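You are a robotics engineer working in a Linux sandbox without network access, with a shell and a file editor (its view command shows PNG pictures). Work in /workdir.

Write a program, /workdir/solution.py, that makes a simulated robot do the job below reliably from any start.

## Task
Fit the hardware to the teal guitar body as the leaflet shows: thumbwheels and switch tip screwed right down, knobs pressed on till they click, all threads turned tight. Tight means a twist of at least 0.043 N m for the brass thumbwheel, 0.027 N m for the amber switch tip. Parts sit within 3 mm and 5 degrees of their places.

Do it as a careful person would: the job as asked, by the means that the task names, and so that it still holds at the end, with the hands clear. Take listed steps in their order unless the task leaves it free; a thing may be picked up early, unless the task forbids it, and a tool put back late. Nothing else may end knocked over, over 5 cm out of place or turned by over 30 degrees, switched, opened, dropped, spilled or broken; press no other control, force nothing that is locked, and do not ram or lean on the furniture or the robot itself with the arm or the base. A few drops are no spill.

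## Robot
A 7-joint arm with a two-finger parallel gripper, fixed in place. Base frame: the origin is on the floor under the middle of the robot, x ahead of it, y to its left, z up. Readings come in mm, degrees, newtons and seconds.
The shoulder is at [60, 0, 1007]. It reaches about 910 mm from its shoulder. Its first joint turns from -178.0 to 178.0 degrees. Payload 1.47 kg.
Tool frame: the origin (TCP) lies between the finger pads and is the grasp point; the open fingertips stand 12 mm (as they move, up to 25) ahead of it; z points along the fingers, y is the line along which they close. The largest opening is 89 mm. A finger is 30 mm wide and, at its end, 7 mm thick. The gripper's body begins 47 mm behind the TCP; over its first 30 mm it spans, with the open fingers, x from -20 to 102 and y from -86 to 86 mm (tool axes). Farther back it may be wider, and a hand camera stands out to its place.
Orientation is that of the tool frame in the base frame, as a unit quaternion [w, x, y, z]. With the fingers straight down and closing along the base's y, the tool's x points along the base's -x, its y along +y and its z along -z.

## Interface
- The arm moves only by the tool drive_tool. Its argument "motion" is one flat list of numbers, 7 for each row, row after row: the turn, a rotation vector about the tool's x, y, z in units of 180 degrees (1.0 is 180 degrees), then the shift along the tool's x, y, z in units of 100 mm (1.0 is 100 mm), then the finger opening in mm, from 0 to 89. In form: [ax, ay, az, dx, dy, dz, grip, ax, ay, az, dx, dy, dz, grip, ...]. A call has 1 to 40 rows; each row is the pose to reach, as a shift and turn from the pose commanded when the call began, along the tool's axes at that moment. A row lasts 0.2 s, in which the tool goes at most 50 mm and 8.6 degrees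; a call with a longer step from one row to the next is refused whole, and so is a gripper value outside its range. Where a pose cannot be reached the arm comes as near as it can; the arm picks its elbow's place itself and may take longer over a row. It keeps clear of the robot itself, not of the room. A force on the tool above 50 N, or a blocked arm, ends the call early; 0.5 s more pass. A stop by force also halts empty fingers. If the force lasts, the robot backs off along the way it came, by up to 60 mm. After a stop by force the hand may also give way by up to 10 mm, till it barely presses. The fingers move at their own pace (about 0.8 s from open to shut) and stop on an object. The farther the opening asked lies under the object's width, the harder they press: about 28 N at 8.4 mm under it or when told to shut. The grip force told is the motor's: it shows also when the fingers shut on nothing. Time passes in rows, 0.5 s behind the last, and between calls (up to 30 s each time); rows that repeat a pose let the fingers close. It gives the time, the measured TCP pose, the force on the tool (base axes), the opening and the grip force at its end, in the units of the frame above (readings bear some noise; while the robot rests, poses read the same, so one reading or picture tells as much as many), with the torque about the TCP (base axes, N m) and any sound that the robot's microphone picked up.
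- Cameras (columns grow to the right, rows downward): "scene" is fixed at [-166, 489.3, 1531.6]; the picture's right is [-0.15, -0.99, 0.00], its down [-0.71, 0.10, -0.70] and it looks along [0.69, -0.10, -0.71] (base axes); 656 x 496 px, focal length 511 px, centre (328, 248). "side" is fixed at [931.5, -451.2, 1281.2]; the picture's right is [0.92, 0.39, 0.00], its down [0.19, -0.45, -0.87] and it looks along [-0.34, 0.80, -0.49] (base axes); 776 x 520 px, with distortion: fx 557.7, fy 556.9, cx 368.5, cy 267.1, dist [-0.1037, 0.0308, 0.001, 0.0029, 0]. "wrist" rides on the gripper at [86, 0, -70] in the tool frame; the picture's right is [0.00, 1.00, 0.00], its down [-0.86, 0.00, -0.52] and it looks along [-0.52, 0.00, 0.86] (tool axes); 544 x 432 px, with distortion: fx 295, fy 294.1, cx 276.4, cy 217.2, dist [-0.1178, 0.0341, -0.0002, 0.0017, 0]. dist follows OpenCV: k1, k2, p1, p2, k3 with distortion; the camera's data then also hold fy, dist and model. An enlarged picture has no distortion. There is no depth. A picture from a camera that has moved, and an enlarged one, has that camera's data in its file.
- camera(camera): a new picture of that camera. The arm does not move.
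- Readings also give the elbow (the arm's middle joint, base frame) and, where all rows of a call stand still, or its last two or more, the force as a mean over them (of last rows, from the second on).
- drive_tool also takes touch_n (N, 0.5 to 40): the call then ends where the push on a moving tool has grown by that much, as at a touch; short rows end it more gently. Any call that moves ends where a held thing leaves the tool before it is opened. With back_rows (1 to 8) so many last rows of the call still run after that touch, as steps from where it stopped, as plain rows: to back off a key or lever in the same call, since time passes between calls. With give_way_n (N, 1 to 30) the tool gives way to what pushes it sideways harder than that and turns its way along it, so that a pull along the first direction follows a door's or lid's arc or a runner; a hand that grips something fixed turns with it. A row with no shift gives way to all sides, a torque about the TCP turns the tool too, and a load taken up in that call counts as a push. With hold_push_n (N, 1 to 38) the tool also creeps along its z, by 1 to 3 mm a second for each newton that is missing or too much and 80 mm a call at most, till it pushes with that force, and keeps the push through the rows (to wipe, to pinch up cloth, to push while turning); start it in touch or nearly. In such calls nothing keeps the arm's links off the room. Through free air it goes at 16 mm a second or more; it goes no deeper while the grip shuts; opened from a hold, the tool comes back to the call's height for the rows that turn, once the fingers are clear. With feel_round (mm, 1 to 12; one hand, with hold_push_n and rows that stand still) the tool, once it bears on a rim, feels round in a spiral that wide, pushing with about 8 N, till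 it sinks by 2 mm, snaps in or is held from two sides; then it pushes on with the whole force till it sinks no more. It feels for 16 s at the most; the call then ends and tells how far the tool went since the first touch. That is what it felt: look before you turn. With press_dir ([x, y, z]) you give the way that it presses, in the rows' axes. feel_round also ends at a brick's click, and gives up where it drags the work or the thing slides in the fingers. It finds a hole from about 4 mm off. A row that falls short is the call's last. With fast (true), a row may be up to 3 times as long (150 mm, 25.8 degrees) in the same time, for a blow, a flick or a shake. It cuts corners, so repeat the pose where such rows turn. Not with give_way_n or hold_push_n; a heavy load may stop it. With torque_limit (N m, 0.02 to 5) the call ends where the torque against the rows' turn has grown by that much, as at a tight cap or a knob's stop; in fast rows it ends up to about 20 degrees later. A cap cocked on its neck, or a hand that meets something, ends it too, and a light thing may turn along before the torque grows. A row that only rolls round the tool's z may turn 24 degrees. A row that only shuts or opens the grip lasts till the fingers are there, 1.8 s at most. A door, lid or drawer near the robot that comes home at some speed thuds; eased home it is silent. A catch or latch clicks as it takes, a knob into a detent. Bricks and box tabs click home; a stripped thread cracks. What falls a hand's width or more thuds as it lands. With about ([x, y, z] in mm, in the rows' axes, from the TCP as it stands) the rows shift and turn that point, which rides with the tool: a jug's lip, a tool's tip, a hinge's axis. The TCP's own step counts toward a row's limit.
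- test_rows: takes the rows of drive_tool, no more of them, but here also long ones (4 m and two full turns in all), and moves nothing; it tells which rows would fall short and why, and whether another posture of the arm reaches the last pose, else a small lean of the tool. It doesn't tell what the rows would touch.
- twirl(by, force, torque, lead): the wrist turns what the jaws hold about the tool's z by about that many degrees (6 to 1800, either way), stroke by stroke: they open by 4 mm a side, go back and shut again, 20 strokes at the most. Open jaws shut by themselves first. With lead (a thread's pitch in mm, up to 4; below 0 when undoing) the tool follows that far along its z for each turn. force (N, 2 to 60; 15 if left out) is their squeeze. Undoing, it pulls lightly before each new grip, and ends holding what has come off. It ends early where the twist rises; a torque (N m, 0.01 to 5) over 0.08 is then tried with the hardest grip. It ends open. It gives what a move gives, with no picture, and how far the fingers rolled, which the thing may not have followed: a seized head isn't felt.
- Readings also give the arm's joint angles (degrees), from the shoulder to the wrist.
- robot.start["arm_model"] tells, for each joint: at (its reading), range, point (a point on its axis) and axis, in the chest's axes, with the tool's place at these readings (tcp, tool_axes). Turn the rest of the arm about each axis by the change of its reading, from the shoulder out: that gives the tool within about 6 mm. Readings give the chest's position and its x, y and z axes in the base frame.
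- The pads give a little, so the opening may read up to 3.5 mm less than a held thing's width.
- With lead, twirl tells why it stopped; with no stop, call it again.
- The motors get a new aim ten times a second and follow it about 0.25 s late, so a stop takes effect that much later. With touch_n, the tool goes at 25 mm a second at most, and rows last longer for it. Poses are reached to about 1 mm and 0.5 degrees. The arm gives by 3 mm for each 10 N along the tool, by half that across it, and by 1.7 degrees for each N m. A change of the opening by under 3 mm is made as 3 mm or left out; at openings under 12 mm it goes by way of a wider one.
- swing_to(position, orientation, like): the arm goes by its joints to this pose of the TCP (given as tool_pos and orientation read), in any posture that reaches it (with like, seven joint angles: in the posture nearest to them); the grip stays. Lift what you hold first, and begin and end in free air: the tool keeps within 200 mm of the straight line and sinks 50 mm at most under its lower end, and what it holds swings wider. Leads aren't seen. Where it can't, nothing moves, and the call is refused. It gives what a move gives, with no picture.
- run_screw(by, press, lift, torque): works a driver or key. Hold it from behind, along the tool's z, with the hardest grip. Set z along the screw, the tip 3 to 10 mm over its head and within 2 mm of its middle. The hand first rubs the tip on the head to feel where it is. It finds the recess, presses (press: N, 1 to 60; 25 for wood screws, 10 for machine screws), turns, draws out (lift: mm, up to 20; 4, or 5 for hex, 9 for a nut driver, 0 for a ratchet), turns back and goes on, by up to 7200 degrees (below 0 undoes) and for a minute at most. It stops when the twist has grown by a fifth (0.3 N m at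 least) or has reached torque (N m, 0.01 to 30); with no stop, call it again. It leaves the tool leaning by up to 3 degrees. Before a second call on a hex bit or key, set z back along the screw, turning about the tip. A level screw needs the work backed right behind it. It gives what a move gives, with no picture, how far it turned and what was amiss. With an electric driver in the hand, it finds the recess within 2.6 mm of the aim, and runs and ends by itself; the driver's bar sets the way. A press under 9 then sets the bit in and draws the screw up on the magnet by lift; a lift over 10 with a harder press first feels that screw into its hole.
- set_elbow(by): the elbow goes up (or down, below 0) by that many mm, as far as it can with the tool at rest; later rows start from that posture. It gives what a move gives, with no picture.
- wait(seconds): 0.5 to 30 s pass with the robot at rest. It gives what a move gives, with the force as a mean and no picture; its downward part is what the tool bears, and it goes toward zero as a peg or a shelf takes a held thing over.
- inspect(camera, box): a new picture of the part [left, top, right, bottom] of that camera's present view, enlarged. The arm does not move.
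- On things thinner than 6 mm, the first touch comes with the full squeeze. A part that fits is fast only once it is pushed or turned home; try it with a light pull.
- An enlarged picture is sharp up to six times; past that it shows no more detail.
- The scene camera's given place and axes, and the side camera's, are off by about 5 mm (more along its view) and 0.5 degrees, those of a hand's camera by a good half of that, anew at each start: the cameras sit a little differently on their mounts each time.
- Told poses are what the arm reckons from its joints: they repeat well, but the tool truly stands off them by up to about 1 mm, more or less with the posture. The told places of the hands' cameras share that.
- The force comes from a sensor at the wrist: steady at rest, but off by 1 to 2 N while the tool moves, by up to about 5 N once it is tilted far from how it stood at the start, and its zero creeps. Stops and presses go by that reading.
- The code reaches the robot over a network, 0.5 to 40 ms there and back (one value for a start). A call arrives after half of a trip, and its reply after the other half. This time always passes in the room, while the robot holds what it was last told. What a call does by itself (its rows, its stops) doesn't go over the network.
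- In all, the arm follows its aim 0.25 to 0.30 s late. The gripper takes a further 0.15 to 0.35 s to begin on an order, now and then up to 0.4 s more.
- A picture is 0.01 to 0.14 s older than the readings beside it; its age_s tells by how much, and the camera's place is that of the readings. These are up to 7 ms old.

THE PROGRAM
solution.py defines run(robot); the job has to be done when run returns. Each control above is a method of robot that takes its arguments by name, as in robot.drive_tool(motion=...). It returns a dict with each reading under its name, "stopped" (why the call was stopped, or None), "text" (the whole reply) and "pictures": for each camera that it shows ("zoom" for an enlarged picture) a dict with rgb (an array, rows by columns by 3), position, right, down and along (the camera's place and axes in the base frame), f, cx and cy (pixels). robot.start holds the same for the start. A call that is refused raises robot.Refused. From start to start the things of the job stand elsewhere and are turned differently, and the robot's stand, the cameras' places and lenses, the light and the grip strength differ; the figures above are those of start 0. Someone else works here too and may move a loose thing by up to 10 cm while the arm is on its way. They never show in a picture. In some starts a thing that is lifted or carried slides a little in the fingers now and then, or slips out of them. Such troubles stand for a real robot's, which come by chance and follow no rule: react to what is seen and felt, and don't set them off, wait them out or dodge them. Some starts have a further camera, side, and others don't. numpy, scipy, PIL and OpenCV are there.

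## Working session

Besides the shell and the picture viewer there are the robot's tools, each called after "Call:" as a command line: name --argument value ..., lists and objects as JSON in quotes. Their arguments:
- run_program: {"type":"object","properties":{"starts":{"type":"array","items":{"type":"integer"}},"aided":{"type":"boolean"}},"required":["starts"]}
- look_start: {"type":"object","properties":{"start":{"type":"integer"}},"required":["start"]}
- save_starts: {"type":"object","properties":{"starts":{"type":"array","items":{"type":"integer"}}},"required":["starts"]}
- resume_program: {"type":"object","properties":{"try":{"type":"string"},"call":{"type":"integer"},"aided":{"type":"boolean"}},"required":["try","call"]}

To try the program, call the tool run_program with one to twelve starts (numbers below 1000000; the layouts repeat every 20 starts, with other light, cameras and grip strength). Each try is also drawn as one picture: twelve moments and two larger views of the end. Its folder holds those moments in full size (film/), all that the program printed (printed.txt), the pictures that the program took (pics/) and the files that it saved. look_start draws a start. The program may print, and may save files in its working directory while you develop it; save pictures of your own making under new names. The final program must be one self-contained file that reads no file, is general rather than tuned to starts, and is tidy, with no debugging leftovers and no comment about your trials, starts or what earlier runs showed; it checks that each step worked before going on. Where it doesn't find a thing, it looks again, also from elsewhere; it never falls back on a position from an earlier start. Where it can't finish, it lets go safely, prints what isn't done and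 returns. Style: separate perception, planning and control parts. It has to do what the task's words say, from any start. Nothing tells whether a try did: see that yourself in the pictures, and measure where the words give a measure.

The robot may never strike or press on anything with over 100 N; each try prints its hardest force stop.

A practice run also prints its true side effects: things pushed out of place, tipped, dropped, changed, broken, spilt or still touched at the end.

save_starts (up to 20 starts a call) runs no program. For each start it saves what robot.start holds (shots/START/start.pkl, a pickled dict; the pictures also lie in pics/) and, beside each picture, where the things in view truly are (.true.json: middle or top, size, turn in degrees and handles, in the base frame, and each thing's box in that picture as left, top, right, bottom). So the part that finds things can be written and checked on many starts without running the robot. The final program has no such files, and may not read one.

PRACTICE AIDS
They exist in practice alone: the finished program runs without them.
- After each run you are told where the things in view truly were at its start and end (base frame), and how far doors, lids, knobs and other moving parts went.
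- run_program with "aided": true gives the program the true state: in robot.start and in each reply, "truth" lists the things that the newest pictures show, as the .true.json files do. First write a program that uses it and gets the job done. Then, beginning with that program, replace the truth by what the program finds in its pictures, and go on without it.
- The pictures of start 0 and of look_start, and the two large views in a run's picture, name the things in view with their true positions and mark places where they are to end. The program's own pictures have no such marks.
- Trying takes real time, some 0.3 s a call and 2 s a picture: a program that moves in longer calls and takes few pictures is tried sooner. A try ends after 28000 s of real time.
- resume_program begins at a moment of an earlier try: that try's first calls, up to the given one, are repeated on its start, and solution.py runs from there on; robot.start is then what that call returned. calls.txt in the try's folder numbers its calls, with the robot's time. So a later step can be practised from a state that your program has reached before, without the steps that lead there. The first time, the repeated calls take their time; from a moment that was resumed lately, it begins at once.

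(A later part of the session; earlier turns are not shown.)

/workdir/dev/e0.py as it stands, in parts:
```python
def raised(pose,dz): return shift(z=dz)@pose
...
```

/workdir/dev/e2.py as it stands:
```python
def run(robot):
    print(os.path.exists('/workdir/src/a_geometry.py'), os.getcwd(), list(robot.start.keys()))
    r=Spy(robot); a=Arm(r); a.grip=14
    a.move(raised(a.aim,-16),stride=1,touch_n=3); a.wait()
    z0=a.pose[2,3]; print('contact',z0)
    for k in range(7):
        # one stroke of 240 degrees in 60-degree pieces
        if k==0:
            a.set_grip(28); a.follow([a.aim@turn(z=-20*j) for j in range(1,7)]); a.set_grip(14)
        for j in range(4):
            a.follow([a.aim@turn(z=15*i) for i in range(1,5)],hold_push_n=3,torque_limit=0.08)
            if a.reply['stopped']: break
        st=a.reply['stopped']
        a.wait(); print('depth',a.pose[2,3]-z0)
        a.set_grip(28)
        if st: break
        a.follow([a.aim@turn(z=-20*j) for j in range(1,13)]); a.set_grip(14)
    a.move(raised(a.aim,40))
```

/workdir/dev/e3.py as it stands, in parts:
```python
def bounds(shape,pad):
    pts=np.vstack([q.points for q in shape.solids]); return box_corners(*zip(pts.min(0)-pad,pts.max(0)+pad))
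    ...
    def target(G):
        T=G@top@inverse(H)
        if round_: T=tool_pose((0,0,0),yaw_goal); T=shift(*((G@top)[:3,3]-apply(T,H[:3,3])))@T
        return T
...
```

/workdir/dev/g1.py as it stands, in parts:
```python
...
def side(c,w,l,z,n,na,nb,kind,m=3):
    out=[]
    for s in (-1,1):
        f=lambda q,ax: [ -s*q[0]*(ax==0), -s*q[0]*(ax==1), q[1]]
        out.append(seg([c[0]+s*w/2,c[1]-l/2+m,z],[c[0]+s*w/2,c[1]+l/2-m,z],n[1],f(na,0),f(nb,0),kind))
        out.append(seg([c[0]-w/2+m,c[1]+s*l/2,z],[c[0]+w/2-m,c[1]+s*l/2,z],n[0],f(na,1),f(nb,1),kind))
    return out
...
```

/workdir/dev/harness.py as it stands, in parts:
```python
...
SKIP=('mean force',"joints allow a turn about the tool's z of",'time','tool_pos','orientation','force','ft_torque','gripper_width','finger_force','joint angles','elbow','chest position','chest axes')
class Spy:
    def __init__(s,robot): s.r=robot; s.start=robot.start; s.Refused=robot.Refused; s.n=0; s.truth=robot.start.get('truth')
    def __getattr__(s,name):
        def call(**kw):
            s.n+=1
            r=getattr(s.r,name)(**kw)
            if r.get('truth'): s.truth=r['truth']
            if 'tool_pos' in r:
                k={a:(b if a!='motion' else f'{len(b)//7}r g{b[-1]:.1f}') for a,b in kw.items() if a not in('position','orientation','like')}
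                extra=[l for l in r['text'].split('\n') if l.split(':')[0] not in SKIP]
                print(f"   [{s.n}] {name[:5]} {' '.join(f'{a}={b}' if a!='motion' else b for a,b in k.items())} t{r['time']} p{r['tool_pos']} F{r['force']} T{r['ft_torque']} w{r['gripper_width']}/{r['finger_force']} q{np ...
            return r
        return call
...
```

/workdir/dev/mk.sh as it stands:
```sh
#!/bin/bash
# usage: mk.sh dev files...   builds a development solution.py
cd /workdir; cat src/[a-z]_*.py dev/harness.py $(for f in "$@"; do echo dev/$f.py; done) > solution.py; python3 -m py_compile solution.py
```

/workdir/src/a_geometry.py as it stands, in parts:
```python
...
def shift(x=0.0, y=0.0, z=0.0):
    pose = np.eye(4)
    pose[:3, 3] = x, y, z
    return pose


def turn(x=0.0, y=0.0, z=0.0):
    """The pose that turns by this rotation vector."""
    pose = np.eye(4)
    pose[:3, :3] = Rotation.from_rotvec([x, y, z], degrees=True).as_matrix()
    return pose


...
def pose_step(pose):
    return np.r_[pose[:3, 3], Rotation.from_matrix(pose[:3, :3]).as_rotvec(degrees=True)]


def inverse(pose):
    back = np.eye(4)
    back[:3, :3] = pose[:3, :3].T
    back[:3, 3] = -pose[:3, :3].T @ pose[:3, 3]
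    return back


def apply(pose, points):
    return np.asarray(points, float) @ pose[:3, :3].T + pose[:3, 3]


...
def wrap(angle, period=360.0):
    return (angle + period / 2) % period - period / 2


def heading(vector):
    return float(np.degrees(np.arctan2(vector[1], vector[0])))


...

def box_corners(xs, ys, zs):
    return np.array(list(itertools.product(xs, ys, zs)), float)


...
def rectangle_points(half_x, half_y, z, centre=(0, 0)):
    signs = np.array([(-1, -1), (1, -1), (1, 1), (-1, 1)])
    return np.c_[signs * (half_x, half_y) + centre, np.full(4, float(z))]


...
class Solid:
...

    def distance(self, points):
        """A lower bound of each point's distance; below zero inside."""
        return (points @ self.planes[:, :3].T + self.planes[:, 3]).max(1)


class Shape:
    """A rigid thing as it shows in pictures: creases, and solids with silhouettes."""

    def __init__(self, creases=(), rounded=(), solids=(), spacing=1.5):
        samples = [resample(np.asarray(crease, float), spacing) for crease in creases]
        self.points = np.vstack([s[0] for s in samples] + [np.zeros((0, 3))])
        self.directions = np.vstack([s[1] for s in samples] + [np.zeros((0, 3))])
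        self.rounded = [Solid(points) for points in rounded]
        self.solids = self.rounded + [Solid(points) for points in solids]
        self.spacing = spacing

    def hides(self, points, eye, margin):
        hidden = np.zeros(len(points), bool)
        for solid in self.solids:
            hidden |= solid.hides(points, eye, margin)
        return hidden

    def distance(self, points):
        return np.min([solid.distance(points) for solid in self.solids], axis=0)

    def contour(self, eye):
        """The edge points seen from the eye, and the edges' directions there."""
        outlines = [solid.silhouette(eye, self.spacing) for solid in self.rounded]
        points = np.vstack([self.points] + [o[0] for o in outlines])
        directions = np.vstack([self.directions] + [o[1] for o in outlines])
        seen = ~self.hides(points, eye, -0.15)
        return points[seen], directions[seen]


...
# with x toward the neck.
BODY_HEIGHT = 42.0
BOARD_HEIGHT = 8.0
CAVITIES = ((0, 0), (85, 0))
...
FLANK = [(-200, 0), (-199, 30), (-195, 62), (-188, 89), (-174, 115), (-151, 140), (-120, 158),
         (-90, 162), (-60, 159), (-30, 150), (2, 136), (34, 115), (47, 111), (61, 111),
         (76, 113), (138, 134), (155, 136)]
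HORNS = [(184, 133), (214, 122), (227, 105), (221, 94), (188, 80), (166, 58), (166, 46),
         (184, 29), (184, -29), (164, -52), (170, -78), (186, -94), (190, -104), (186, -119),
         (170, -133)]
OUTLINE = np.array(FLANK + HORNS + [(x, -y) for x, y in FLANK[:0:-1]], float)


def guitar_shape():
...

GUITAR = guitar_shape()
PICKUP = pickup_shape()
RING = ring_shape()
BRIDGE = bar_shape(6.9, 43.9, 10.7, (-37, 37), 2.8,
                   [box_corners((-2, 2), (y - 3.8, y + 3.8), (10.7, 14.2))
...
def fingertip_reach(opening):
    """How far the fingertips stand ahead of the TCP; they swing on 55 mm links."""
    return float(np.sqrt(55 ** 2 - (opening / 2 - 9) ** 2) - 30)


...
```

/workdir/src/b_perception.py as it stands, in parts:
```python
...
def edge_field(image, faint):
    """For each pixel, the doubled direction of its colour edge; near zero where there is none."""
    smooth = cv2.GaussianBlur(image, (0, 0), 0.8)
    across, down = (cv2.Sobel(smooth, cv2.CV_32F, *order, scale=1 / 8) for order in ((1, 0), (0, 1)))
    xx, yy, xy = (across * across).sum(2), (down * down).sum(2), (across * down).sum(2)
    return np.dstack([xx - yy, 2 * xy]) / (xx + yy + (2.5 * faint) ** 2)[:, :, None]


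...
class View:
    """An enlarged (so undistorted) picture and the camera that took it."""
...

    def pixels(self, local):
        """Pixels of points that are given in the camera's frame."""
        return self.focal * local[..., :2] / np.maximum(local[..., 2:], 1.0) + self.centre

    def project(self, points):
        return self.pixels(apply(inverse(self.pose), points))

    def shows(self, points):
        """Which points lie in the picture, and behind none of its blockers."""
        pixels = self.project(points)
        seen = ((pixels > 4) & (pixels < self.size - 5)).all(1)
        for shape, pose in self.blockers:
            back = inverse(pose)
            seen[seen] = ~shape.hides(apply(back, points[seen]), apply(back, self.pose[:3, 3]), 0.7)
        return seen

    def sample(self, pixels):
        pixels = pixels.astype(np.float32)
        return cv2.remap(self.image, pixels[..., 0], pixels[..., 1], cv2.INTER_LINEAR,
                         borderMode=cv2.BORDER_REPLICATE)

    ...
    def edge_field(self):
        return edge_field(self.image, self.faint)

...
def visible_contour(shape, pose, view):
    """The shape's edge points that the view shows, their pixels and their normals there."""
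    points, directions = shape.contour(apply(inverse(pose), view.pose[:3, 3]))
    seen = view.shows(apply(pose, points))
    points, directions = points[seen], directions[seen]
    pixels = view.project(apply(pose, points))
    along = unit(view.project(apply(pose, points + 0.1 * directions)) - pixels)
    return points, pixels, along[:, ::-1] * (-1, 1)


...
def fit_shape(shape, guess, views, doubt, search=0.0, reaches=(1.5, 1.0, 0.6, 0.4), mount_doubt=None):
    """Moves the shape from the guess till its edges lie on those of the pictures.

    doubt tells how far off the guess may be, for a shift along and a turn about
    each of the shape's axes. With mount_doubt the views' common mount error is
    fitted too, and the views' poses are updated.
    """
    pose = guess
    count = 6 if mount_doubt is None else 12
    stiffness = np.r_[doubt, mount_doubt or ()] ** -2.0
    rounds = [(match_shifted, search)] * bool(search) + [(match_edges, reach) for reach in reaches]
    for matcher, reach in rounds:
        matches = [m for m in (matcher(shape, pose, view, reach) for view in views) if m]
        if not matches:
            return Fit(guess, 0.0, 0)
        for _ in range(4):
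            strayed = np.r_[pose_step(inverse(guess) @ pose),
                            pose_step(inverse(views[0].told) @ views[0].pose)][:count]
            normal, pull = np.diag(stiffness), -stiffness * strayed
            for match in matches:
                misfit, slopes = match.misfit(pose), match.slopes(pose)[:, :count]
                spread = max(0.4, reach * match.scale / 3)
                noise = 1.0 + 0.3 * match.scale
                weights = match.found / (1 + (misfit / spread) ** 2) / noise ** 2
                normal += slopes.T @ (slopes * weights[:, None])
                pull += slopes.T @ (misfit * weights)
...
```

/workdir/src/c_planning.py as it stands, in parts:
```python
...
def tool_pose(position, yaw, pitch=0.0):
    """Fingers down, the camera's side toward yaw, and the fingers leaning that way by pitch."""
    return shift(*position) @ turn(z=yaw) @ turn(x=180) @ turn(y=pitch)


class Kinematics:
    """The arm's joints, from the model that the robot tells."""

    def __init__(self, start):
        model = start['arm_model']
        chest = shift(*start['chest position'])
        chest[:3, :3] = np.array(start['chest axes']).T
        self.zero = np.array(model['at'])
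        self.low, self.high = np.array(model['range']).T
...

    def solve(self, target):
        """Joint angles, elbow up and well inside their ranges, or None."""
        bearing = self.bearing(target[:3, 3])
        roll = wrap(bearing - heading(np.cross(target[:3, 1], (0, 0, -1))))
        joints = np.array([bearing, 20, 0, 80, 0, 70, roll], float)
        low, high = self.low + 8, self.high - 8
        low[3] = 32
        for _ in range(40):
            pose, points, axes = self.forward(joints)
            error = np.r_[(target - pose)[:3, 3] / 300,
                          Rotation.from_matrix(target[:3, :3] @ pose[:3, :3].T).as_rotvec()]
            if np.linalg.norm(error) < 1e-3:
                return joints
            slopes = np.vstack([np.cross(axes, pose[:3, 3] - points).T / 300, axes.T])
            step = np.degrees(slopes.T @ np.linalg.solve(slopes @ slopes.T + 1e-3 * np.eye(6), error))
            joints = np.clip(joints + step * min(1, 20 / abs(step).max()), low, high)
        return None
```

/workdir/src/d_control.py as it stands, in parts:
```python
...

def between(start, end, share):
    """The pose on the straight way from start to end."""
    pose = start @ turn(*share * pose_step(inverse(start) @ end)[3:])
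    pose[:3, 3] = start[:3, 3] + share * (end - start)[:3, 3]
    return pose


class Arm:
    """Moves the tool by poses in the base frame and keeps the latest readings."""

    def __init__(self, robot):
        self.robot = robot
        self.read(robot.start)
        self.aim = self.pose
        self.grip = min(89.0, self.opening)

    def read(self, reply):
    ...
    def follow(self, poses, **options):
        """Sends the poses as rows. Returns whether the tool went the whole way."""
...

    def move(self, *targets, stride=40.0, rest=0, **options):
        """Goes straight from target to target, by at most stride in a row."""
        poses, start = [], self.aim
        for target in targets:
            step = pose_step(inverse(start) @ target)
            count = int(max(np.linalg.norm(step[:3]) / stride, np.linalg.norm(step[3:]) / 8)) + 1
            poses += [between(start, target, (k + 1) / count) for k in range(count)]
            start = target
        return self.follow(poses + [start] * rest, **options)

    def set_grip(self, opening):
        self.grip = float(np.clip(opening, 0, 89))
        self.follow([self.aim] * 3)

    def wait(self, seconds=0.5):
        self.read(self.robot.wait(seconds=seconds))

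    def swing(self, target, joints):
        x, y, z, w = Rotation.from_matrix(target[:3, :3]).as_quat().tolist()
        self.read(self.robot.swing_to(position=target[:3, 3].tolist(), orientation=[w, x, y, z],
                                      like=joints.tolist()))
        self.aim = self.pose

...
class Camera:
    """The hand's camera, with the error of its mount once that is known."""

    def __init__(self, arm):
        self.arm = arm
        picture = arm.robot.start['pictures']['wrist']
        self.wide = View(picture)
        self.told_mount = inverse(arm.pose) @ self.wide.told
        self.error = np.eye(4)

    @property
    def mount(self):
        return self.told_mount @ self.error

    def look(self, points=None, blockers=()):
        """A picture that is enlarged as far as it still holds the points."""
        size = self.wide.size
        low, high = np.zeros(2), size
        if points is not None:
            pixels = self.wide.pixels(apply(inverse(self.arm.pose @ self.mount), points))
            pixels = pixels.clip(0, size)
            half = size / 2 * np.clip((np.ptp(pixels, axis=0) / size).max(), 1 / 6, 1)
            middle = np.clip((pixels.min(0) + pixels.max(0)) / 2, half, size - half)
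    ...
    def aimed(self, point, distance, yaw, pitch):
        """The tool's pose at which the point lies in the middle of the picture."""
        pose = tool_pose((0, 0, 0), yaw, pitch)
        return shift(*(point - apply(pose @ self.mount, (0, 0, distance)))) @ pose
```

View /workdir/view/t.png

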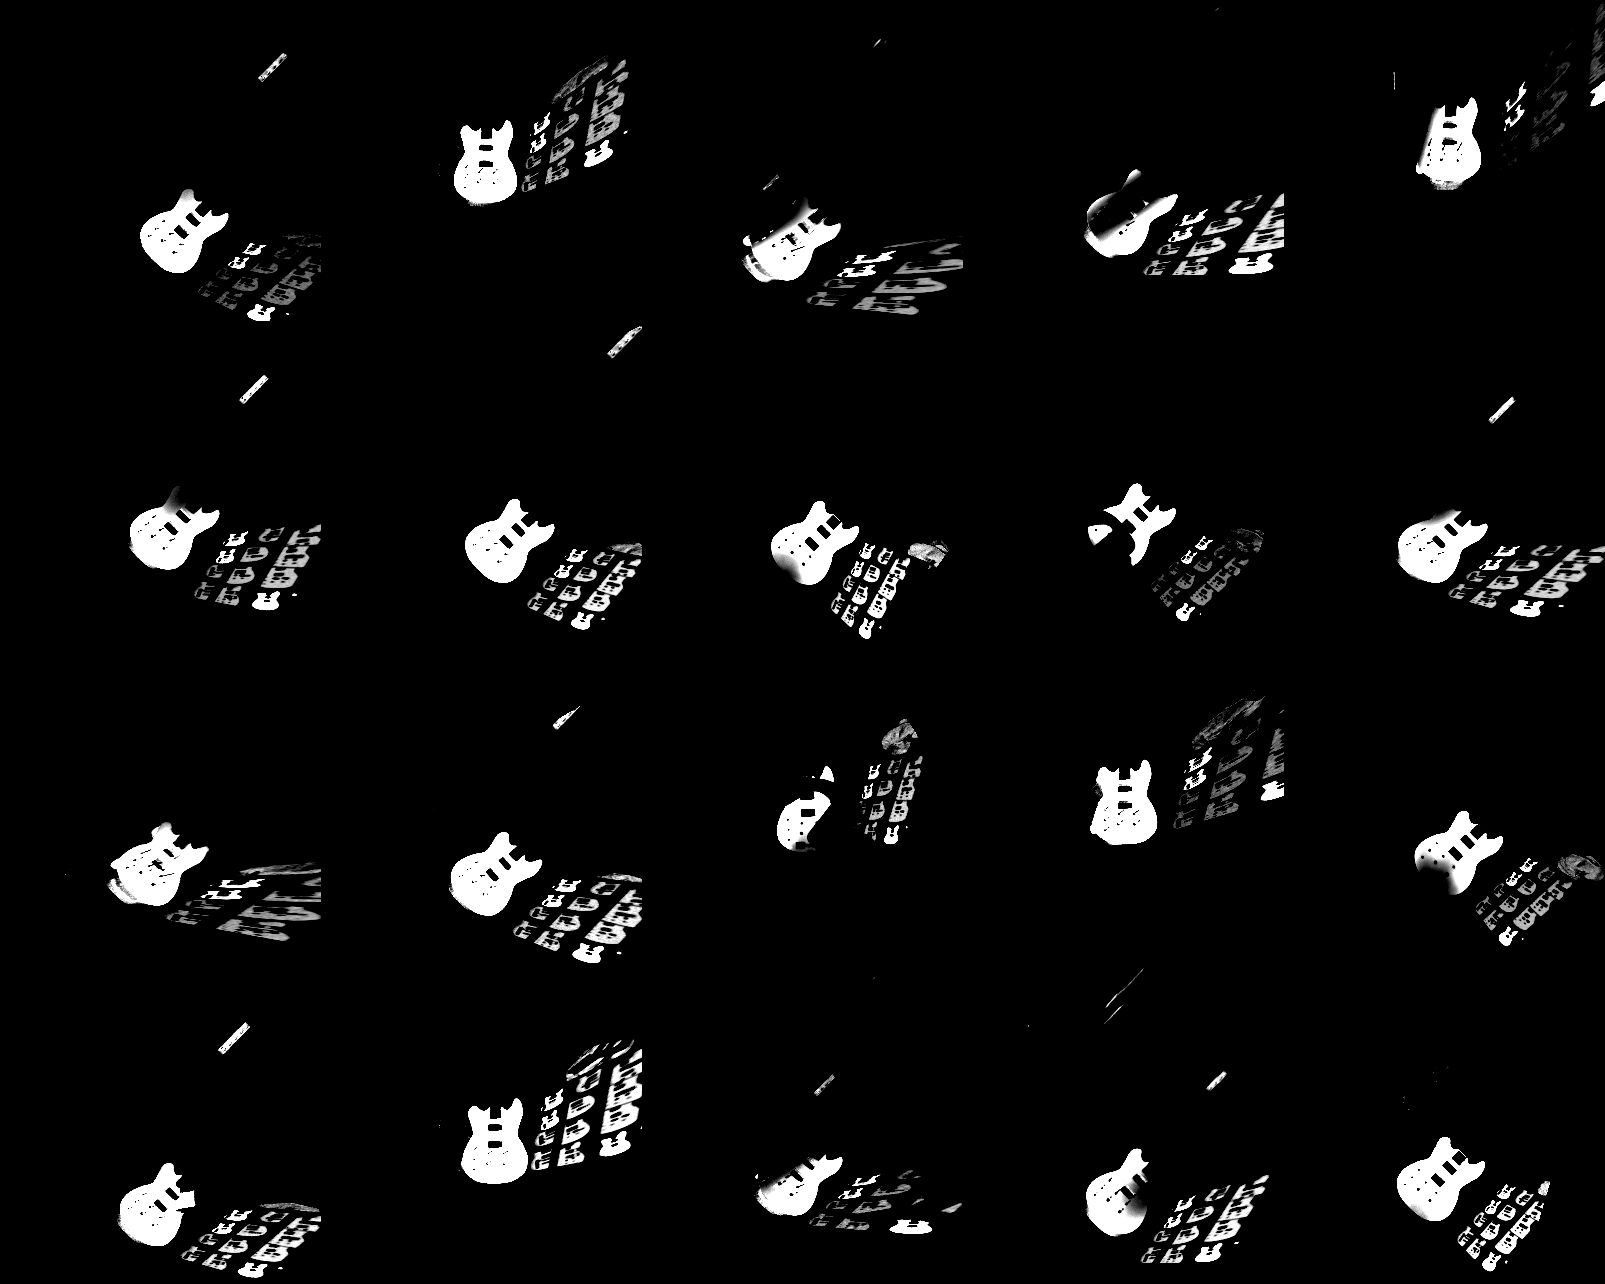

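```bash
cd /workdir; python3 - <<'E'
s=open('src/a_geometry.py').read()
s=s.replace('''class Shape:
    """A rigid thing as it shows in pictures: creases, and solids with silhouettes."""
''','''class Shape:
    """A rigid thing as it shows in pictures: creases, and solids with silhouettes."""
''')
s=s.replace('''    def distance(self, points):
        """A lower bound of each point's distance; below zero inside."""
        return (points @ self.planes[:, :3].T + self.planes[:, 3]).max(1)

''','')
s=s.replace('''    def distance(self, points):
        return np.min([solid.distance(points) for solid in self.solids], axis=0)

''','''    def bounds(self, margin=0.0):
        """The corners of the box round the shape."""
        points = np.vstack([self.points] + [solid.points for solid in self.solids])
        return box_corners(*zip(points.min(0) - margin, points.max(0) + margin))

''')
s=s.replace('''def apply(pose, points):''','''def raised(pose, height):
    return shift(z=height) @ pose


def apply(pose, points):''')
s=s.replace('''BODY_HEIGHT = 42.0
''','''USUAL_TABLE = 740.0
BODY_HEIGHT = 42.0
''')
s=s.replace('''OUTLINE = np.array(FLANK + HORNS + [(x, -y) for x, y in FLANK[:0:-1]], float)
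''','''OUTLINE = np.array([(x, y, 0) for x, y in FLANK + HORNS] + [(x, -y, 0) for x, y in FLANK[:0:-1]],
                   float)
''')
s=s.replace('''GUITAR = guitar_shape()
''','''GUITAR = guitar_shape()
GUITAR_TOP = Shape([OUTLINE] + [rectangle_points(20.4, 36.4, 0, c) for c in CAVITIES], spacing=5.0)
BOARD = Shape([rectangle_points(80, 120, BOARD_HEIGHT)], spacing=5.0)
''')
s+='''

def finger_shape(opening):
    """Each finger's plate and pad, whose outlines serve to calibrate the hand's camera."""
    def slab(half_x, ys, end):
        arc = [(half_x - 3 + 3 * np.cos(a), end - 3 + 3 * np.sin(a))
               for a in np.radians([0, 30, 60, 90])]
        return [(s * x, y, z) for x, z in arc + [(half_x, end - 37)] for y in ys for s in (-1, 1)]

    tip, half = fingertip_reach(opening), opening / 2
    slabs = [slab(15.2, (s * (half + 2.1), s * (half + 7.05)), tip) for s in (-1, 1)]
    slabs += [slab(14.35, (s * half, s * (half + 2.1)), tip - 1.1) for s in (-1, 1)]
    return Shape(rounded=slabs, spacing=0.7)
'''
open('src/a_geometry.py','w').write(s)

s=open('src/b_perception.py').read()
s=s.replace('''        for _ in range(4):
            strayed = np.r_[pose_step(inverse(guess) @ pose),
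                            pose_step(inverse(views[0].told) @ views[0].pose)][:count]''','''        for _ in range(4):
            strayed = np.r_[pose_step(inverse(guess) @ pose),
                            pose_step(inverse(camera) @ views[0].pose)][:count]''')
s=s.replace('''    pose = guess
    count =''','''    pose, camera = guess, views[0].pose
    count =''')
s=s.replace('''        seen = ((pixels > 4) & (pixels < self.size - 5)).all(1)
''','''        seen = self.holds(pixels)
''')
s=s.replace('''    def shows(self, points):''','''    def holds(self, pixels):
        return ((pixels > 4) & (pixels < self.size - 5)).all(-1)

    def cast(self, pixels, level):
        """Where the rays through the pixels meet a level plane."""
        rays = np.c_[(pixels - self.centre) / self.focal, np.ones(len(pixels))] @ self.pose[:3, :3].T
        return self.eye + rays * ((level - self.eye[2]) / np.minimum(rays[:, 2], -0.3))[:, None]

    def shows(self, points):''')
s=s.replace('''    def pixels(self, local):''','''    @property
    def eye(self):
        return self.pose[:3, 3]

    def pixels(self, local):''')
s=s.replace("apply(back, self.pose[:3, 3])","apply(back, self.eye)").replace("apply(inverse(pose), view.pose[:3, 3])","apply(inverse(pose), view.eye)")
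s+='''

def level_grid(low, high, level, cell):
    """The points of a grid on a level plane, in rows along x."""
    xs, ys = (np.arange(low[k], high[k], cell) for k in (0, 1))
    return np.dstack([*np.meshgrid(xs, ys), np.full((len(ys), len(xs)), float(level))])


def peaks(merit, count, gap):
    """The indices of the highest points of a map, at least gap cells apart."""
    merit, found = merit.astype(np.float32), []
    while len(found) < count and merit.max() > 0:
        row, column = np.unravel_index(merit.argmax(), merit.shape)
        found.append((row, column))
        cv2.circle(merit, (int(column), int(row)), int(gap), 0, -1)
    return found


def teal_bodies(views, level):
    """Rough poses at which the pictures show a teal patch like the guitar's top."""
    cell, half = 5, 55
    grid = level_grid((-400, -900), (1100, 900), level, cell)
    teal = np.zeros(grid.shape[:2], np.float32)
    for view in views:
        pixels = view.project(grid)
        red, green, blue = np.moveaxis(view.sample(pixels), -1, 0)
        hue = (np.minimum(green, 1.35 * blue) - red) / (green + red + 20)
        teal = np.maximum(teal, view.holds(pixels) * np.clip((hue - 0.02) / 0.08, 0, 1))
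    yaws, merits = range(0, 360, 6), []
    for yaw in yaws:
        body = np.zeros((2 * half + 1,) * 2, np.float32)
        cv2.fillPoly(body, [np.int32(apply(turn(z=yaw), OUTLINE)[:, :2] / cell + half + 0.5)], 1)
        border = cv2.dilate(body, np.ones((13, 13))) - body
        merits.append(cv2.filter2D(teal, -1, (body - border / 2) / body.sum()))
    merits = np.array(merits)
    return [shift(*grid[at]) @ turn(z=yaws[merits[:, at[0], at[1]].argmax()])
            for at in peaks(merits.max(0) - 0.1, 3, 200 / cell)]


class EdgeMap:
    """A view laid onto a level plane, with a map of its edges for each of twelve directions."""
    BORDER = 130

    def __init__(self, view, level, cell):
        corners = view.cast(box_corners((0, view.size[0]), (0, view.size[1])), level)
        self.view, self.cell = view, cell
        fine = level_grid(corners.min(0), corners.max(0), level, cell / 2)
        pixels = view.project(fine)
        edges = edge_field(view.sample(pixels), view.faint) * view.holds(pixels)[..., None]
        self.grid = fine[::2, ::2]
        self.maps = []
        for angle in np.radians(np.arange(12) * 30):
            along = np.clip((edges @ np.float32([np.cos(angle), np.sin(angle)]) - 0.35) / 0.5, 0, 1)
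            spread = cv2.GaussianBlur(cv2.dilate(along, np.ones((3, 3))), (0, 0), 0.8)
            self.maps.append(np.pad(spread[::2, ::2], self.BORDER))

    def merit(self, shape, pose, rows, columns, eye):
        """How well the shape's contour lies on edges, with its origin over each of these cells."""
        points, directions = shape.contour(apply(inverse(pose), eye))
        every = max(1, len(points) // 90)
        ends = [apply(pose, p[::every]) for p in (points, points + 0.1 * directions)]
        level = self.grid[0, 0, 2]
        start, end = (eye + (p - eye) * (level - eye[2]) / (p[:, 2:] - eye[2]) for p in ends)
        along = end - start
        bins = np.round(np.degrees(np.arctan2(along[:, 0], -along[:, 1])) / 15).astype(int) % 12
        cells = np.round(start[:, :2] / self.cell).astype(int) + self.BORDER
        total = np.zeros((rows.stop - rows.start, columns.stop - columns.start), np.float32)
        for (x, y), k in zip(cells, bins):
            total += self.maps[k][rows.start + y:rows.stop + y, columns.start + x:columns.stop + x]
        return total / len(cells)

    def scan(self, shape, poses, count, gap, tiles=1):
        """The places where the shape, in one of these poses over the origin, matches best.

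        With several tiles, each sees the shape from the camera's own direction.
        """
        merits = np.zeros((len(poses), *self.grid.shape[:2]), np.float32)
        cuts = [np.linspace(0, size, tiles + 1).astype(int) for size in self.grid.shape[:2]]
        for row, column in itertools.product(range(tiles), repeat=2):
            rows, columns = slice(*cuts[0][row:row + 2]), slice(*cuts[1][column:column + 2])
            middle = self.grid[rows, columns].mean((0, 1)) if tiles > 1 else self.view.eye
            eye = self.view.eye - middle * (1, 1, 0)
            for merit, pose in zip(merits, poses):
                merit[rows, columns] = self.merit(shape, pose, rows, columns, eye)
        return [shift(*self.grid[at][:2]) @ poses[merits[:, at[0], at[1]].argmax()]
                for at in peaks(merits.max(0) - 0.3, count, gap / self.cell)]


def find_guitar(view, level):
    """The best fit of the guitar's outline and cavities to an overview."""
    poses = [shift(z=level) @ turn(z=yaw) for yaw in range(0, 360, 2)]
    fits = [fit_shape(GUITAR_TOP, pose, [view], (8, 8, 15, 0.1, 0.1, 3), reaches=(8, 5, 3, 2))
            for pose in EdgeMap(view, level, 4.0).scan(GUITAR_TOP, poses, 3, 20)]
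    return max(fits, key=lambda fit: fit.score, default=None)
'''
open('src/b_perception.py','w').write(s)

s=open('src/c_planning.py').read()
s=s.replace('''class Kinematics:''','''def camera_side(pose):
    return heading(pose[:3, 1]) + 90


def between(start, end, share):
    """The pose on the straight way from start to end."""
    pose = start @ turn(*share * pose_step(inverse(start) @ end)[3:])
    pose[:3, 3] = start[:3, 3] + share * (end - start)[:3, 3]
    return pose


class Kinematics:''')
s=s.replace('''    def solve(self, target):
        """Joint angles, elbow up and well inside their ranges, or None."""
        bearing = self.bearing(target[:3, 3])
        roll = wrap(bearing - heading(np.cross(target[:3, 1], (0, 0, -1))))
        joints = np.array([bearing, 20, 0, 80, 0, 70, roll], float)''','''    def roll(self, pose):
        """About the last joint's angle: zero where the camera is on the hand's outer side."""
        return wrap(self.bearing(pose[:3, 3]) - camera_side(pose))

    def arc(self, start, end):
        """Rows that lead round the robot, and never roll the wrist toward its stop."""
        polar, leans = [], []
        for pose in (start, end):
            x, y, z = pose[:3, 3]
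            radius = np.hypot(x - self.shoulder[0], y - self.shoulder[1])
            polar.append(np.array([radius, self.bearing(pose[:3, 3]), z, self.roll(pose)]))
            leans.append(inverse(tool_pose(pose[:3, 3], camera_side(pose))) @ pose)
        change = polar[1] - polar[0]
        length = np.linalg.norm(change[:3] * (1, np.radians(max(polar[0][0], polar[1][0])), 1))
        angle = abs(change[1] - change[3]) + np.linalg.norm(pose_step(inverse(leans[0]) @ leans[1]))
        count, poses = int(max(length / 40, angle / 8)) + 1, []
        for share in np.arange(1, count + 1) / count:
            radius, bearing, z, roll = polar[0] + share * change
            position = apply(shift(*self.shoulder[:2], z) @ turn(z=bearing), (radius, 0, 0))
            poses.append(tool_pose(position, bearing - roll) @ between(*leans, share))
        return poses

    def solve(self, target):
        """Joint angles, elbow up and well inside their ranges, or None."""
        joints = np.array([self.bearing(target[:3, 3]), 20, 0, 80, 0, 70, self.roll(target)])''')
open('src/c_planning.py','w').write(s)

s=open('src/d_control.py').read()
a=s.index('def between('); b=s.index('class Arm:')
s=s[:a]+'''def straight_rows(start, end, stride=40.0):
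    step = pose_step(inverse(start) @ end)
    count = int(max(np.linalg.norm(step[:3]) / stride, np.linalg.norm(step[3:]) / 8)) + 1
    return [between(start, end, (k + 1) / count) for k in range(count)]


'''+s[b:]
s=s.replace('''        self.robot = robot
        self.read(robot.start)''','''        self.robot = robot
        self.kinematics = Kinematics(robot.start)
        self.read(robot.start)''')
a=s.index('    def move(self'); b=s.index('    def set_grip')
s=s[:a]+'''    def move(self, target, stride=40.0, rest=0, **options):
        """Goes straight to the target, by at most stride in a row."""
        return self.follow(straight_rows(self.aim, target, stride) + [target] * rest, **options)

    def travel(self, target, height):
        """Goes up to the height if it is lower, round the robot, and down to the target."""
        start, end = (raised(pose, max(0, height - pose[2, 3])) for pose in (self.aim, target))
        return self.follow(straight_rows(self.aim, start) + self.kinematics.arc(start, end)
                           + straight_rows(end, target, 25) + [target])

'''+s[b:]
open('src/d_control.py','w').write(s)
E
cat > dev/s1.py <<'E'

def keep(v): return dict(rgb=v.image.astype(np.uint8),f=v.focal,cx=v.centre[0]+.5,cy=v.centre[1]+.5,right=v.told[:3,0],down=v.told[:3,1],along=v.told[:3,2],position=v.told[:3,3],hand=v.blockers[0][1])
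def run(robot):
    truth=robot.start.get('truth'); r=Spy(robot); a=Arm(r); cam=Camera(a); kin=a.kinematics; out={}
    level=USUAL_TABLE+BODY_HEIGHT
    g=teal_bodies([View(p) for n,p in robot.start['pictures'].items() if n!='wrist'],level)[0]
    T=cam.aimed(g[:3,3],380,kin.bearing(g[:3,3]),28); a.swing(T,kin.solve(T)); a.wait()
    v=cam.look(); out['over']=keep(v); f=find_guitar(v,level); G=f.pose; print('over',pose_step(G),f.score)
    yaw=heading(G[:3,1]); c=apply(G,(-20,-25,0)); pts=apply(G,box_corners((-140,110),(-115,50),(0,20))); views=[]
    for dy,p,d in ((-50,25,250),(50,25,250),(0,8,230)):
        a.travel(cam.aimed(c,d,yaw+dy,p),0); views.append(cam.look(pts))
    out['cal']=[keep(v) for v in views]
    f=fit_shape(GUITAR,G,views,[5,5,8,.03,.03,2],search=10,mount_doubt=(3,3,3,.4,.4,.4)); G=f.pose
    cam.error=inverse(views[0].told)@views[0].pose; print('cal',pose_step(cam.error),pose_step(G),f.score)
    fv=[cam.look(apply(a.pose,box_corners((-18,18),(s*41,s*58),(-25,18)))) for s in (-1,1)]; out['fing']=[keep(v) for v in fv]; out['open']=a.opening
    for v in fv: v.blockers=[]
    f=fit_shape(finger_shape(a.opening),a.pose,fv,[1e-3]*6,search=3,mount_doubt=(2,2,2,.1,.1,.1))
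    cam.error=inverse(fv[0].told)@fv[0].pose; print('fing',pose_step(cam.error),f.score)
    for v in views: v.pose=v.told@cam.error
    f=fit_shape(GUITAR,G,views,[3,3,3,.03,.03,1],search=3); G=f.pose; print('guitar',pose_step(G),f.score)
    out['survey']=[]
    for x,y in ((345,-55),(345,55),(-315,55),(-315,-55)):
        c=apply(G,(x,y,-BODY_HEIGHT))
        for p in (24,31,40,50):
            T=cam.aimed(c,280,yaw if abs(wrap(yaw-kin.bearing(c)))<70 and p<35 else kin.bearing(c),p)
            if kin.solve(T) is not None: break
        a.travel(T,0); out['survey'].append(keep(cam.look(apply(a.pose@cam.mount,box_corners((-180,180),(-150,110),(280,))))))
    out.update(G=G,error=cam.error,truth=truth)
    pickle.dump(out,open('survey.pkl','wb'))
E
sed -i '/^def raised/d' dev/e0.py; dev/mk.sh s1
```

```text
(no output)
```

Call:
run_program --starts '[20,22]' --aided true

```text
start 20: the program crashed; ended at 5 s after 3 calls; force stops 0; side effects: none; picture: runs/013_start20/film.png
truly, at the start (base frame, mm): teal guitar body middle [515.0, 356.0, 773.0], turned -46.0 degrees; black bridge pickup middle [733.0, 184.0, 761.0], turned 58.0 degrees; cream pickup ring middle [680.0, 101.0, 752.0], turned 85.0 degrees; gold neck pickup middle [876.0, 144.0, 761.0], turned -145.0 degrees; cream pickup ring middle [804.0, 65.0, 752.0], turned -177.0 degrees; six-saddle bridge middle [323.0, 621.0, 755.0], turned 48.0 degrees; black tailpiece middle [354.0, 655.0, 754.0], turned 48.0 degrees; white control plate middle [225.0, 513.0, 757.0], turned -42.0 degrees; brass thumbwheel middle [264.0, 615.0, 757.0], turned -42.0 degrees; black dome knob middle [221.0, 590.0, 757.0], turned -42.0 degrees; brass thumbwheel middle [323.0, 562.0, 757.0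], turned -42.0 degrees; black dome knob middle [262.0, 553.0, 757.0], turned -42.0 degrees; amber switch tip middle [302.0, 516.0, 757.0], turned -42.0 degrees
truly, at the end (base frame, mm): teal guitar body middle [515.0, 356.0, 773.0], turned -46.0 degrees; black bridge pickup middle [733.0, 184.0, 761.0], turned 58.0 degrees; cream pickup ring middle [680.0, 101.0, 752.0], turned 85.0 degrees; gold neck pickup middle [876.0, 144.0, 761.0], turned -145.0 degrees; cream pickup ring middle [804.0, 65.0, 752.0], turned -177.0 degrees; six-saddle bridge middle [323.0, 621.0, 755.0], turned 48.0 degrees; black tailpiece middle [354.0, 655.0, 754.0], turned 48.0 degrees; white control plate middle [225.0, 513.0, 757.0], turned -42.0 degrees; brass thumbwheel middle [264.0, 615.0, 757.0], turned -42.0 degrees; black dome knob middle [221.0, 590.0, 757.0], turned -42.0 degrees; brass thumbwheel middle [323.0, 562.0, 757.0], turned -42.0 degrees; black dome knob middle [262.0, 553.0, 757.0], turned -42.0 degrees; amber switch tip middle [302.0, 516.0, 757.0], turned -42.0 degrees; hardware board middle [286.0, 580.0, 750.0], turned -42.0 degrees
   [1] swing  t3.9 p[487.5,356.1,1059.1] F[0.0,0.5,-0.5] T[-0.04,-0.01,-0.04] w88.8/0.1 q[34,-5,6,118,0,39,0]  
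   [2] wait seconds=0.5 t4.9 p[487.4,356.1,1059.1] F[-0.1,0.5,-0.5] T[-0.04,-0.04,-0.04] w88.8/0.0 q[34,-5,6,118,0,39,0]  
Traceback (most recent call last):
  File "solution.py", line 830, in run
    v=cam.look(); out['over']=keep(v); f=find_guitar(v,level); G=f.pose; print('over',pose_step(G),f.score)
                                         ~~~~~~~~~~~^^^^^^^^^
  File "solution.py", line 578, in find_guitar
    for pose in EdgeMap(view, level, 4.0).scan(GUITAR_TOP, poses, 3, 20)]
                ~~~~~~~^^^^^^^^^^^^^^^^^^
  File "solution.py", line 530, in __init__
    corners = view.cast(box_corners((0, view.size[0]), (0, view.size[1])), level)
                        ~~~~~~~~~~~^^^^^^^^^^^^^^^^^^^^^^^^^^^^^^^^^^^^^^
TypeError: box_corners() missing 1 required positional argument: 'zs'

start 22: the program crashed; ended at 4 s after 3 calls; force stops 0; side effects: none; picture: runs/013_start22/film.png
truly, at the start (base frame, mm): teal guitar body middle [343.0, 389.0, 773.0], turned -42.0 degrees; black bridge pickup middle [557.0, 230.0, 761.0], turned -51.0 degrees; cream pickup ring middle [506.0, 144.0, 752.0], turned -42.0 degrees; gold neck pickup middle [716.0, 179.0, 758.0], turned -32.0 degrees; cream pickup ring middle [602.0, 112.0, 752.0], turned 35.0 degrees; six-saddle bridge middle [160.0, 669.0, 755.0], turned 45.0 degrees; black tailpiece middle [192.0, 701.0, 754.0], turned 45.0 degrees; white control plate middle [56.0, 566.0, 757.0], turned -45.0 degrees; brass thumbwheel middle [100.0, 666.0, 757.0], turned -45.0 degrees; black dome knob middle [56.0, 643.0, 757.0], turned -45.0 degrees; brass thumbwheel middle [157.0, 610.0, 757.0], turned -45.0 degrees; black dome knob middle [95.0, 604.0, 757.0], turned -45.0 degrees; amber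 switch tip middle [142.0, 557.0, 754.0], turned 94.0 degrees; hardware board middle [120.0, 629.0, 750.0], turned -45.0 degrees
truly, at the end (base frame, mm): teal guitar body middle [343.0, 389.0, 773.0], turned -42.0 degrees; black bridge pickup middle [557.0, 230.0, 761.0], turned -51.0 degrees; cream pickup ring middle [506.0, 144.0, 752.0], turned -42.0 degrees; gold neck pickup middle [716.0, 179.0, 758.0], turned -32.0 degrees; cream pickup ring middle [602.0, 112.0, 752.0], turned 35.0 degrees; six-saddle bridge middle [160.0, 669.0, 755.0], turned 45.0 degrees; black tailpiece middle [192.0, 701.0, 754.0], turned 45.0 degrees; white control plate middle [56.0, 566.0, 757.0], turned -45.0 degrees; brass thumbwheel middle [100.0, 666.0, 757.0], turned -45.0 degrees; black dome knob middle [56.0, 643.0, 757.0], turned -45.0 degrees; brass thumbwheel middle [157.0, 610.0, 757.0], turned -45.0 degrees; black dome knob middle [95.0, 604.0, 757.0], turned -45.0 degrees; amber switch tip middle [142.0, 557.0, 754.0], turned 94.0 degrees
   [1] swing  t2.7 p[322.6,377.2,1059.3] F[-0.8,0.0,0.9] T[-0.05,-0.09,-0.05] w88.9/0.1 q[55,-24,0,135,0,40,0]  
   [2] wait seconds=0.5 t3.8 p[322.4,377.3,1059.2] F[-0.9,0.1,0.8] T[-0.04,-0.12,-0.06] w88.9/0.1 q[55,-24,0,135,0,40,0]  
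Traceback (most recent call last):
  File "solution.py", line 830, in run
    v=cam.look(); out['over']=keep(v); f=find_guitar(v,level); G=f.pose; print('over',pose_step(G),f.score)
                                         ~~~~~~~~~~~^^^^^^^^^
  File "solution.py", line 578, in find_guitar
    for pose in EdgeMap(view, level, 4.0).scan(GUITAR_TOP, poses, 3, 20)]
                ~~~~~~~^^^^^^^^^^^^^^^^^^
  File "solution.py", line 530, in __init__
    corners = view.cast(box_corners((0, view.size[0]), (0, view.size[1])), level)
                        ~~~~~~~~~~~^^^^^^^^^^^^^^^^^^^^^^^^^^^^^^^^^^^^^^
TypeError: box_corners() missing 1 required positional argument: 'zs'
```

```bash
cd /workdir; cat runs/013*/printed.txt runs/014*/printed.txt | cut -c1-200
```

```text
   [1] swing  t3.9 p[487.5,356.1,1059.1] F[0.0,0.5,-0.5] T[-0.04,-0.01,-0.04] w88.8/0.1 q[34,-5,6,118,0,39,0]  
   [2] wait seconds=0.5 t4.9 p[487.4,356.1,1059.1] F[-0.1,0.5,-0.5] T[-0.04,-0.04,-0.04] w88.8/0.0 q[34,-5,6,118,0,39,0]  
Traceback (most recent call last):
  File "solution.py", line 830, in run
    v=cam.look(); out['over']=keep(v); f=find_guitar(v,level); G=f.pose; print('over',pose_step(G),f.score)
                                         ~~~~~~~~~~~^^^^^^^^^
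  File "solution.py", line 578, in find_guitar
    for pose in EdgeMap(view, level, 4.0).scan(GUITAR_TOP, poses, 3, 20)]
                ~~~~~~~^^^^^^^^^^^^^^^^^^
  File "solution.py", line 530, in __init__
    corners = view.cast(box_corners((0, view.size[0]), (0, view.size[1])), level)
                        ~~~~~~~~~~~^^^^^^^^^^^^^^^^^^^^^^^^^^^^^^^^^^^^^^
TypeError: box_corners() missing 1 required positional argument: 'zs'
   [1] swing  t2.7 p[322.6,377.2,1059.3] F[-0.8,0.0,0.9] T[-0.05,-0.09,-0.05] w88.9/0.1 q[55,-24,0,135,0,40,0]  
   [2] wait seconds=0.5 t3.8 p[322.4,377.3,1059.2] F[-0.9,0.1,0.8] T[-0.04,-0.12,-0.06] w88.9/0.1 q[55,-24,0,135,0,40,0]  
Traceback (most recent call last):
  File "solution.py", line 830, in run
    v=cam.look(); out['over']=keep(v); f=find_guitar(v,level); G=f.pose; print('over',pose_step(G),f.score)
                                         ~~~~~~~~~~~^^^^^^^^^
  File "solution.py", line 578, in find_guitar
    for pose in EdgeMap(view, level, 4.0).scan(GUITAR_TOP, poses, 3, 20)]
                ~~~~~~~^^^^^^^^^^^^^^^^^^
  File "solution.py", line 530, in __init__
    corners = view.cast(box_corners((0, view.size[0]), (0, view.size[1])), level)
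                        ~~~~~~~~~~~^^^^^^^^^^^^^^^^^^^^^^^^^^^^^^^^^^^^^^
TypeError: box_corners() missing 1 required positional argument: 'zs'cat: 'runs/014*/printed.txt': No such file or directory
```

```bash
cd /workdir; python3 - <<'E'
s=open('src/a_geometry.py').read()
s=s.replace('''def box_corners(xs, ys, zs):
    return np.array(list(itertools.product(xs, ys, zs)), float)''','''def box_corners(*ranges):
    return np.array(list(itertools.product(*ranges)), float)''')
open('src/a_geometry.py','w').write(s)
s=open('dev/harness.py').read()
s=s.replace("class Spy:","LOG=open('log.txt','w',buffering=1)\n_print=print\ndef print(*a): _print(*a,file=LOG)\nclass Spy:")
s=s.replace("extra=[l for l in","extra=[l.split('; the commanded')[0] for l in").replace(",extra or '',r['stopped'] or '')",",extra or '')")
open('dev/harness.py','w').write(s)
E
dev/mk.sh s1
```

```text
(no output)
```

Call:
run_program --starts '[20,22]'

```text
start 20: the program ran to its end; ended at 27 s after 19 calls; force stops 0; side effects: none; picture: runs/014_start20/film.png
truly, at the start (base frame, mm): teal guitar body middle [515.0, 356.0, 773.0], turned -46.0 degrees; black bridge pickup middle [733.0, 184.0, 761.0], turned 58.0 degrees; cream pickup ring middle [680.0, 101.0, 752.0], turned 85.0 degrees; gold neck pickup middle [876.0, 144.0, 761.0], turned -145.0 degrees; cream pickup ring middle [804.0, 65.0, 752.0], turned -177.0 degrees; six-saddle bridge middle [323.0, 621.0, 755.0], turned 48.0 degrees; black tailpiece middle [354.0, 655.0, 754.0], turned 48.0 degrees; white control plate middle [225.0, 513.0, 757.0], turned -42.0 degrees; brass thumbwheel middle [264.0, 615.0, 757.0], turned -42.0 degrees; black dome knob middle [221.0, 590.0, 757.0], turned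 -42.0 degrees; brass thumbwheel middle [323.0, 562.0, 757.0], turned -42.0 degrees; black dome knob middle [262.0, 553.0, 757.0], turned -42.0 degrees; amber switch tip middle [302.0, 516.0, 757.0], turned -42.0 degrees
truly, at the end (base frame, mm): teal guitar body middle [515.0, 356.0, 773.0], turned -46.0 degrees; black bridge pickup middle [733.0, 184.0, 761.0], turned 58.0 degrees; cream pickup ring middle [680.0, 101.0, 752.0], turned 85.0 degrees; gold neck pickup middle [876.0, 144.0, 761.0], turned -145.0 degrees; cream pickup ring middle [804.0, 65.0, 752.0], turned -177.0 degrees; six-saddle bridge middle [323.0, 621.0, 755.0], turned 48.0 degrees; black tailpiece middle [354.0, 655.0, 754.0], turned 48.0 degrees; white control plate middle [225.0, 513.0, 757.0], turned -42.0 degrees; brass thumbwheel middle [264.0, 615.0, 757.0], turned -42.0 degrees; black dome knob middle [221.0, 590.0, 757.0], turned -42.0 degrees; brass thumbwheel middle [323.0, 562.0, 757.0], turned -42.0 degrees; black dome knob middle [262.0, 553.0, 757.0], turned -42.0 degrees; amber switch tip middle [302.0, 516.0, 757.0], turned -42.0 degrees; hardware board middle [286.0, 580.0, 750.0], turned -42.0 degrees

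start 22: the program ran to its end; ended at 26 s after 19 calls; force stops 0; side effects: none; picture: runs/014_start22/film.png
truly, at the start (base frame, mm): teal guitar body middle [343.0, 389.0, 773.0], turned -42.0 degrees; black bridge pickup middle [557.0, 230.0, 761.0], turned -51.0 degrees; cream pickup ring middle [506.0, 144.0, 752.0], turned -42.0 degrees; gold neck pickup middle [716.0, 179.0, 758.0], turned -32.0 degrees; cream pickup ring middle [602.0, 112.0, 752.0], turned 35.0 degrees; six-saddle bridge middle [160.0, 669.0, 755.0], turned 45.0 degrees; black tailpiece middle [192.0, 701.0, 754.0], turned 45.0 degrees; white control plate middle [56.0, 566.0, 757.0], turned -45.0 degrees; brass thumbwheel middle [100.0, 666.0, 757.0], turned -45.0 degrees; black dome knob middle [56.0, 643.0, 757.0], turned -45.0 degrees; brass thumbwheel middle [157.0, 610.0, 757.0], turned -45.0 degrees; black dome knob middle [95.0, 604.0, 757.0], turned -45.0 degrees; amber switch tip middle [142.0, 557.0, 754.0], turned 94.0 degrees; hardware board middle [120.0, 629.0, 750.0], turned -45.0 degrees
truly, at the end (base frame, mm): teal guitar body middle [343.0, 389.0, 773.0], turned -42.0 degrees; black bridge pickup middle [557.0, 230.0, 761.0], turned -51.0 degrees; cream pickup ring middle [506.0, 144.0, 752.0], turned -42.0 degrees; gold neck pickup middle [716.0, 179.0, 758.0], turned -32.0 degrees; cream pickup ring middle [602.0, 112.0, 752.0], turned 35.0 degrees; six-saddle bridge middle [160.0, 669.0, 755.0], turned 45.0 degrees; black tailpiece middle [192.0, 701.0, 754.0], turned 45.0 degrees; white control plate middle [56.0, 566.0, 757.0], turned -45.0 degrees; brass thumbwheel middle [100.0, 666.0, 757.0], turned -45.0 degrees; black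 dome knob middle [56.0, 643.0, 757.0], turned -45.0 degrees; brass thumbwheel middle [157.0, 610.0, 757.0], turned -45.0 degrees; black dome knob middle [95.0, 604.0, 757.0], turned -45.0 degrees; amber switch tip middle [142.0, 557.0, 754.0], turned 94.0 degrees; hardware board middle [120.0, 629.0, 750.0], turned -45.0 degrees
```

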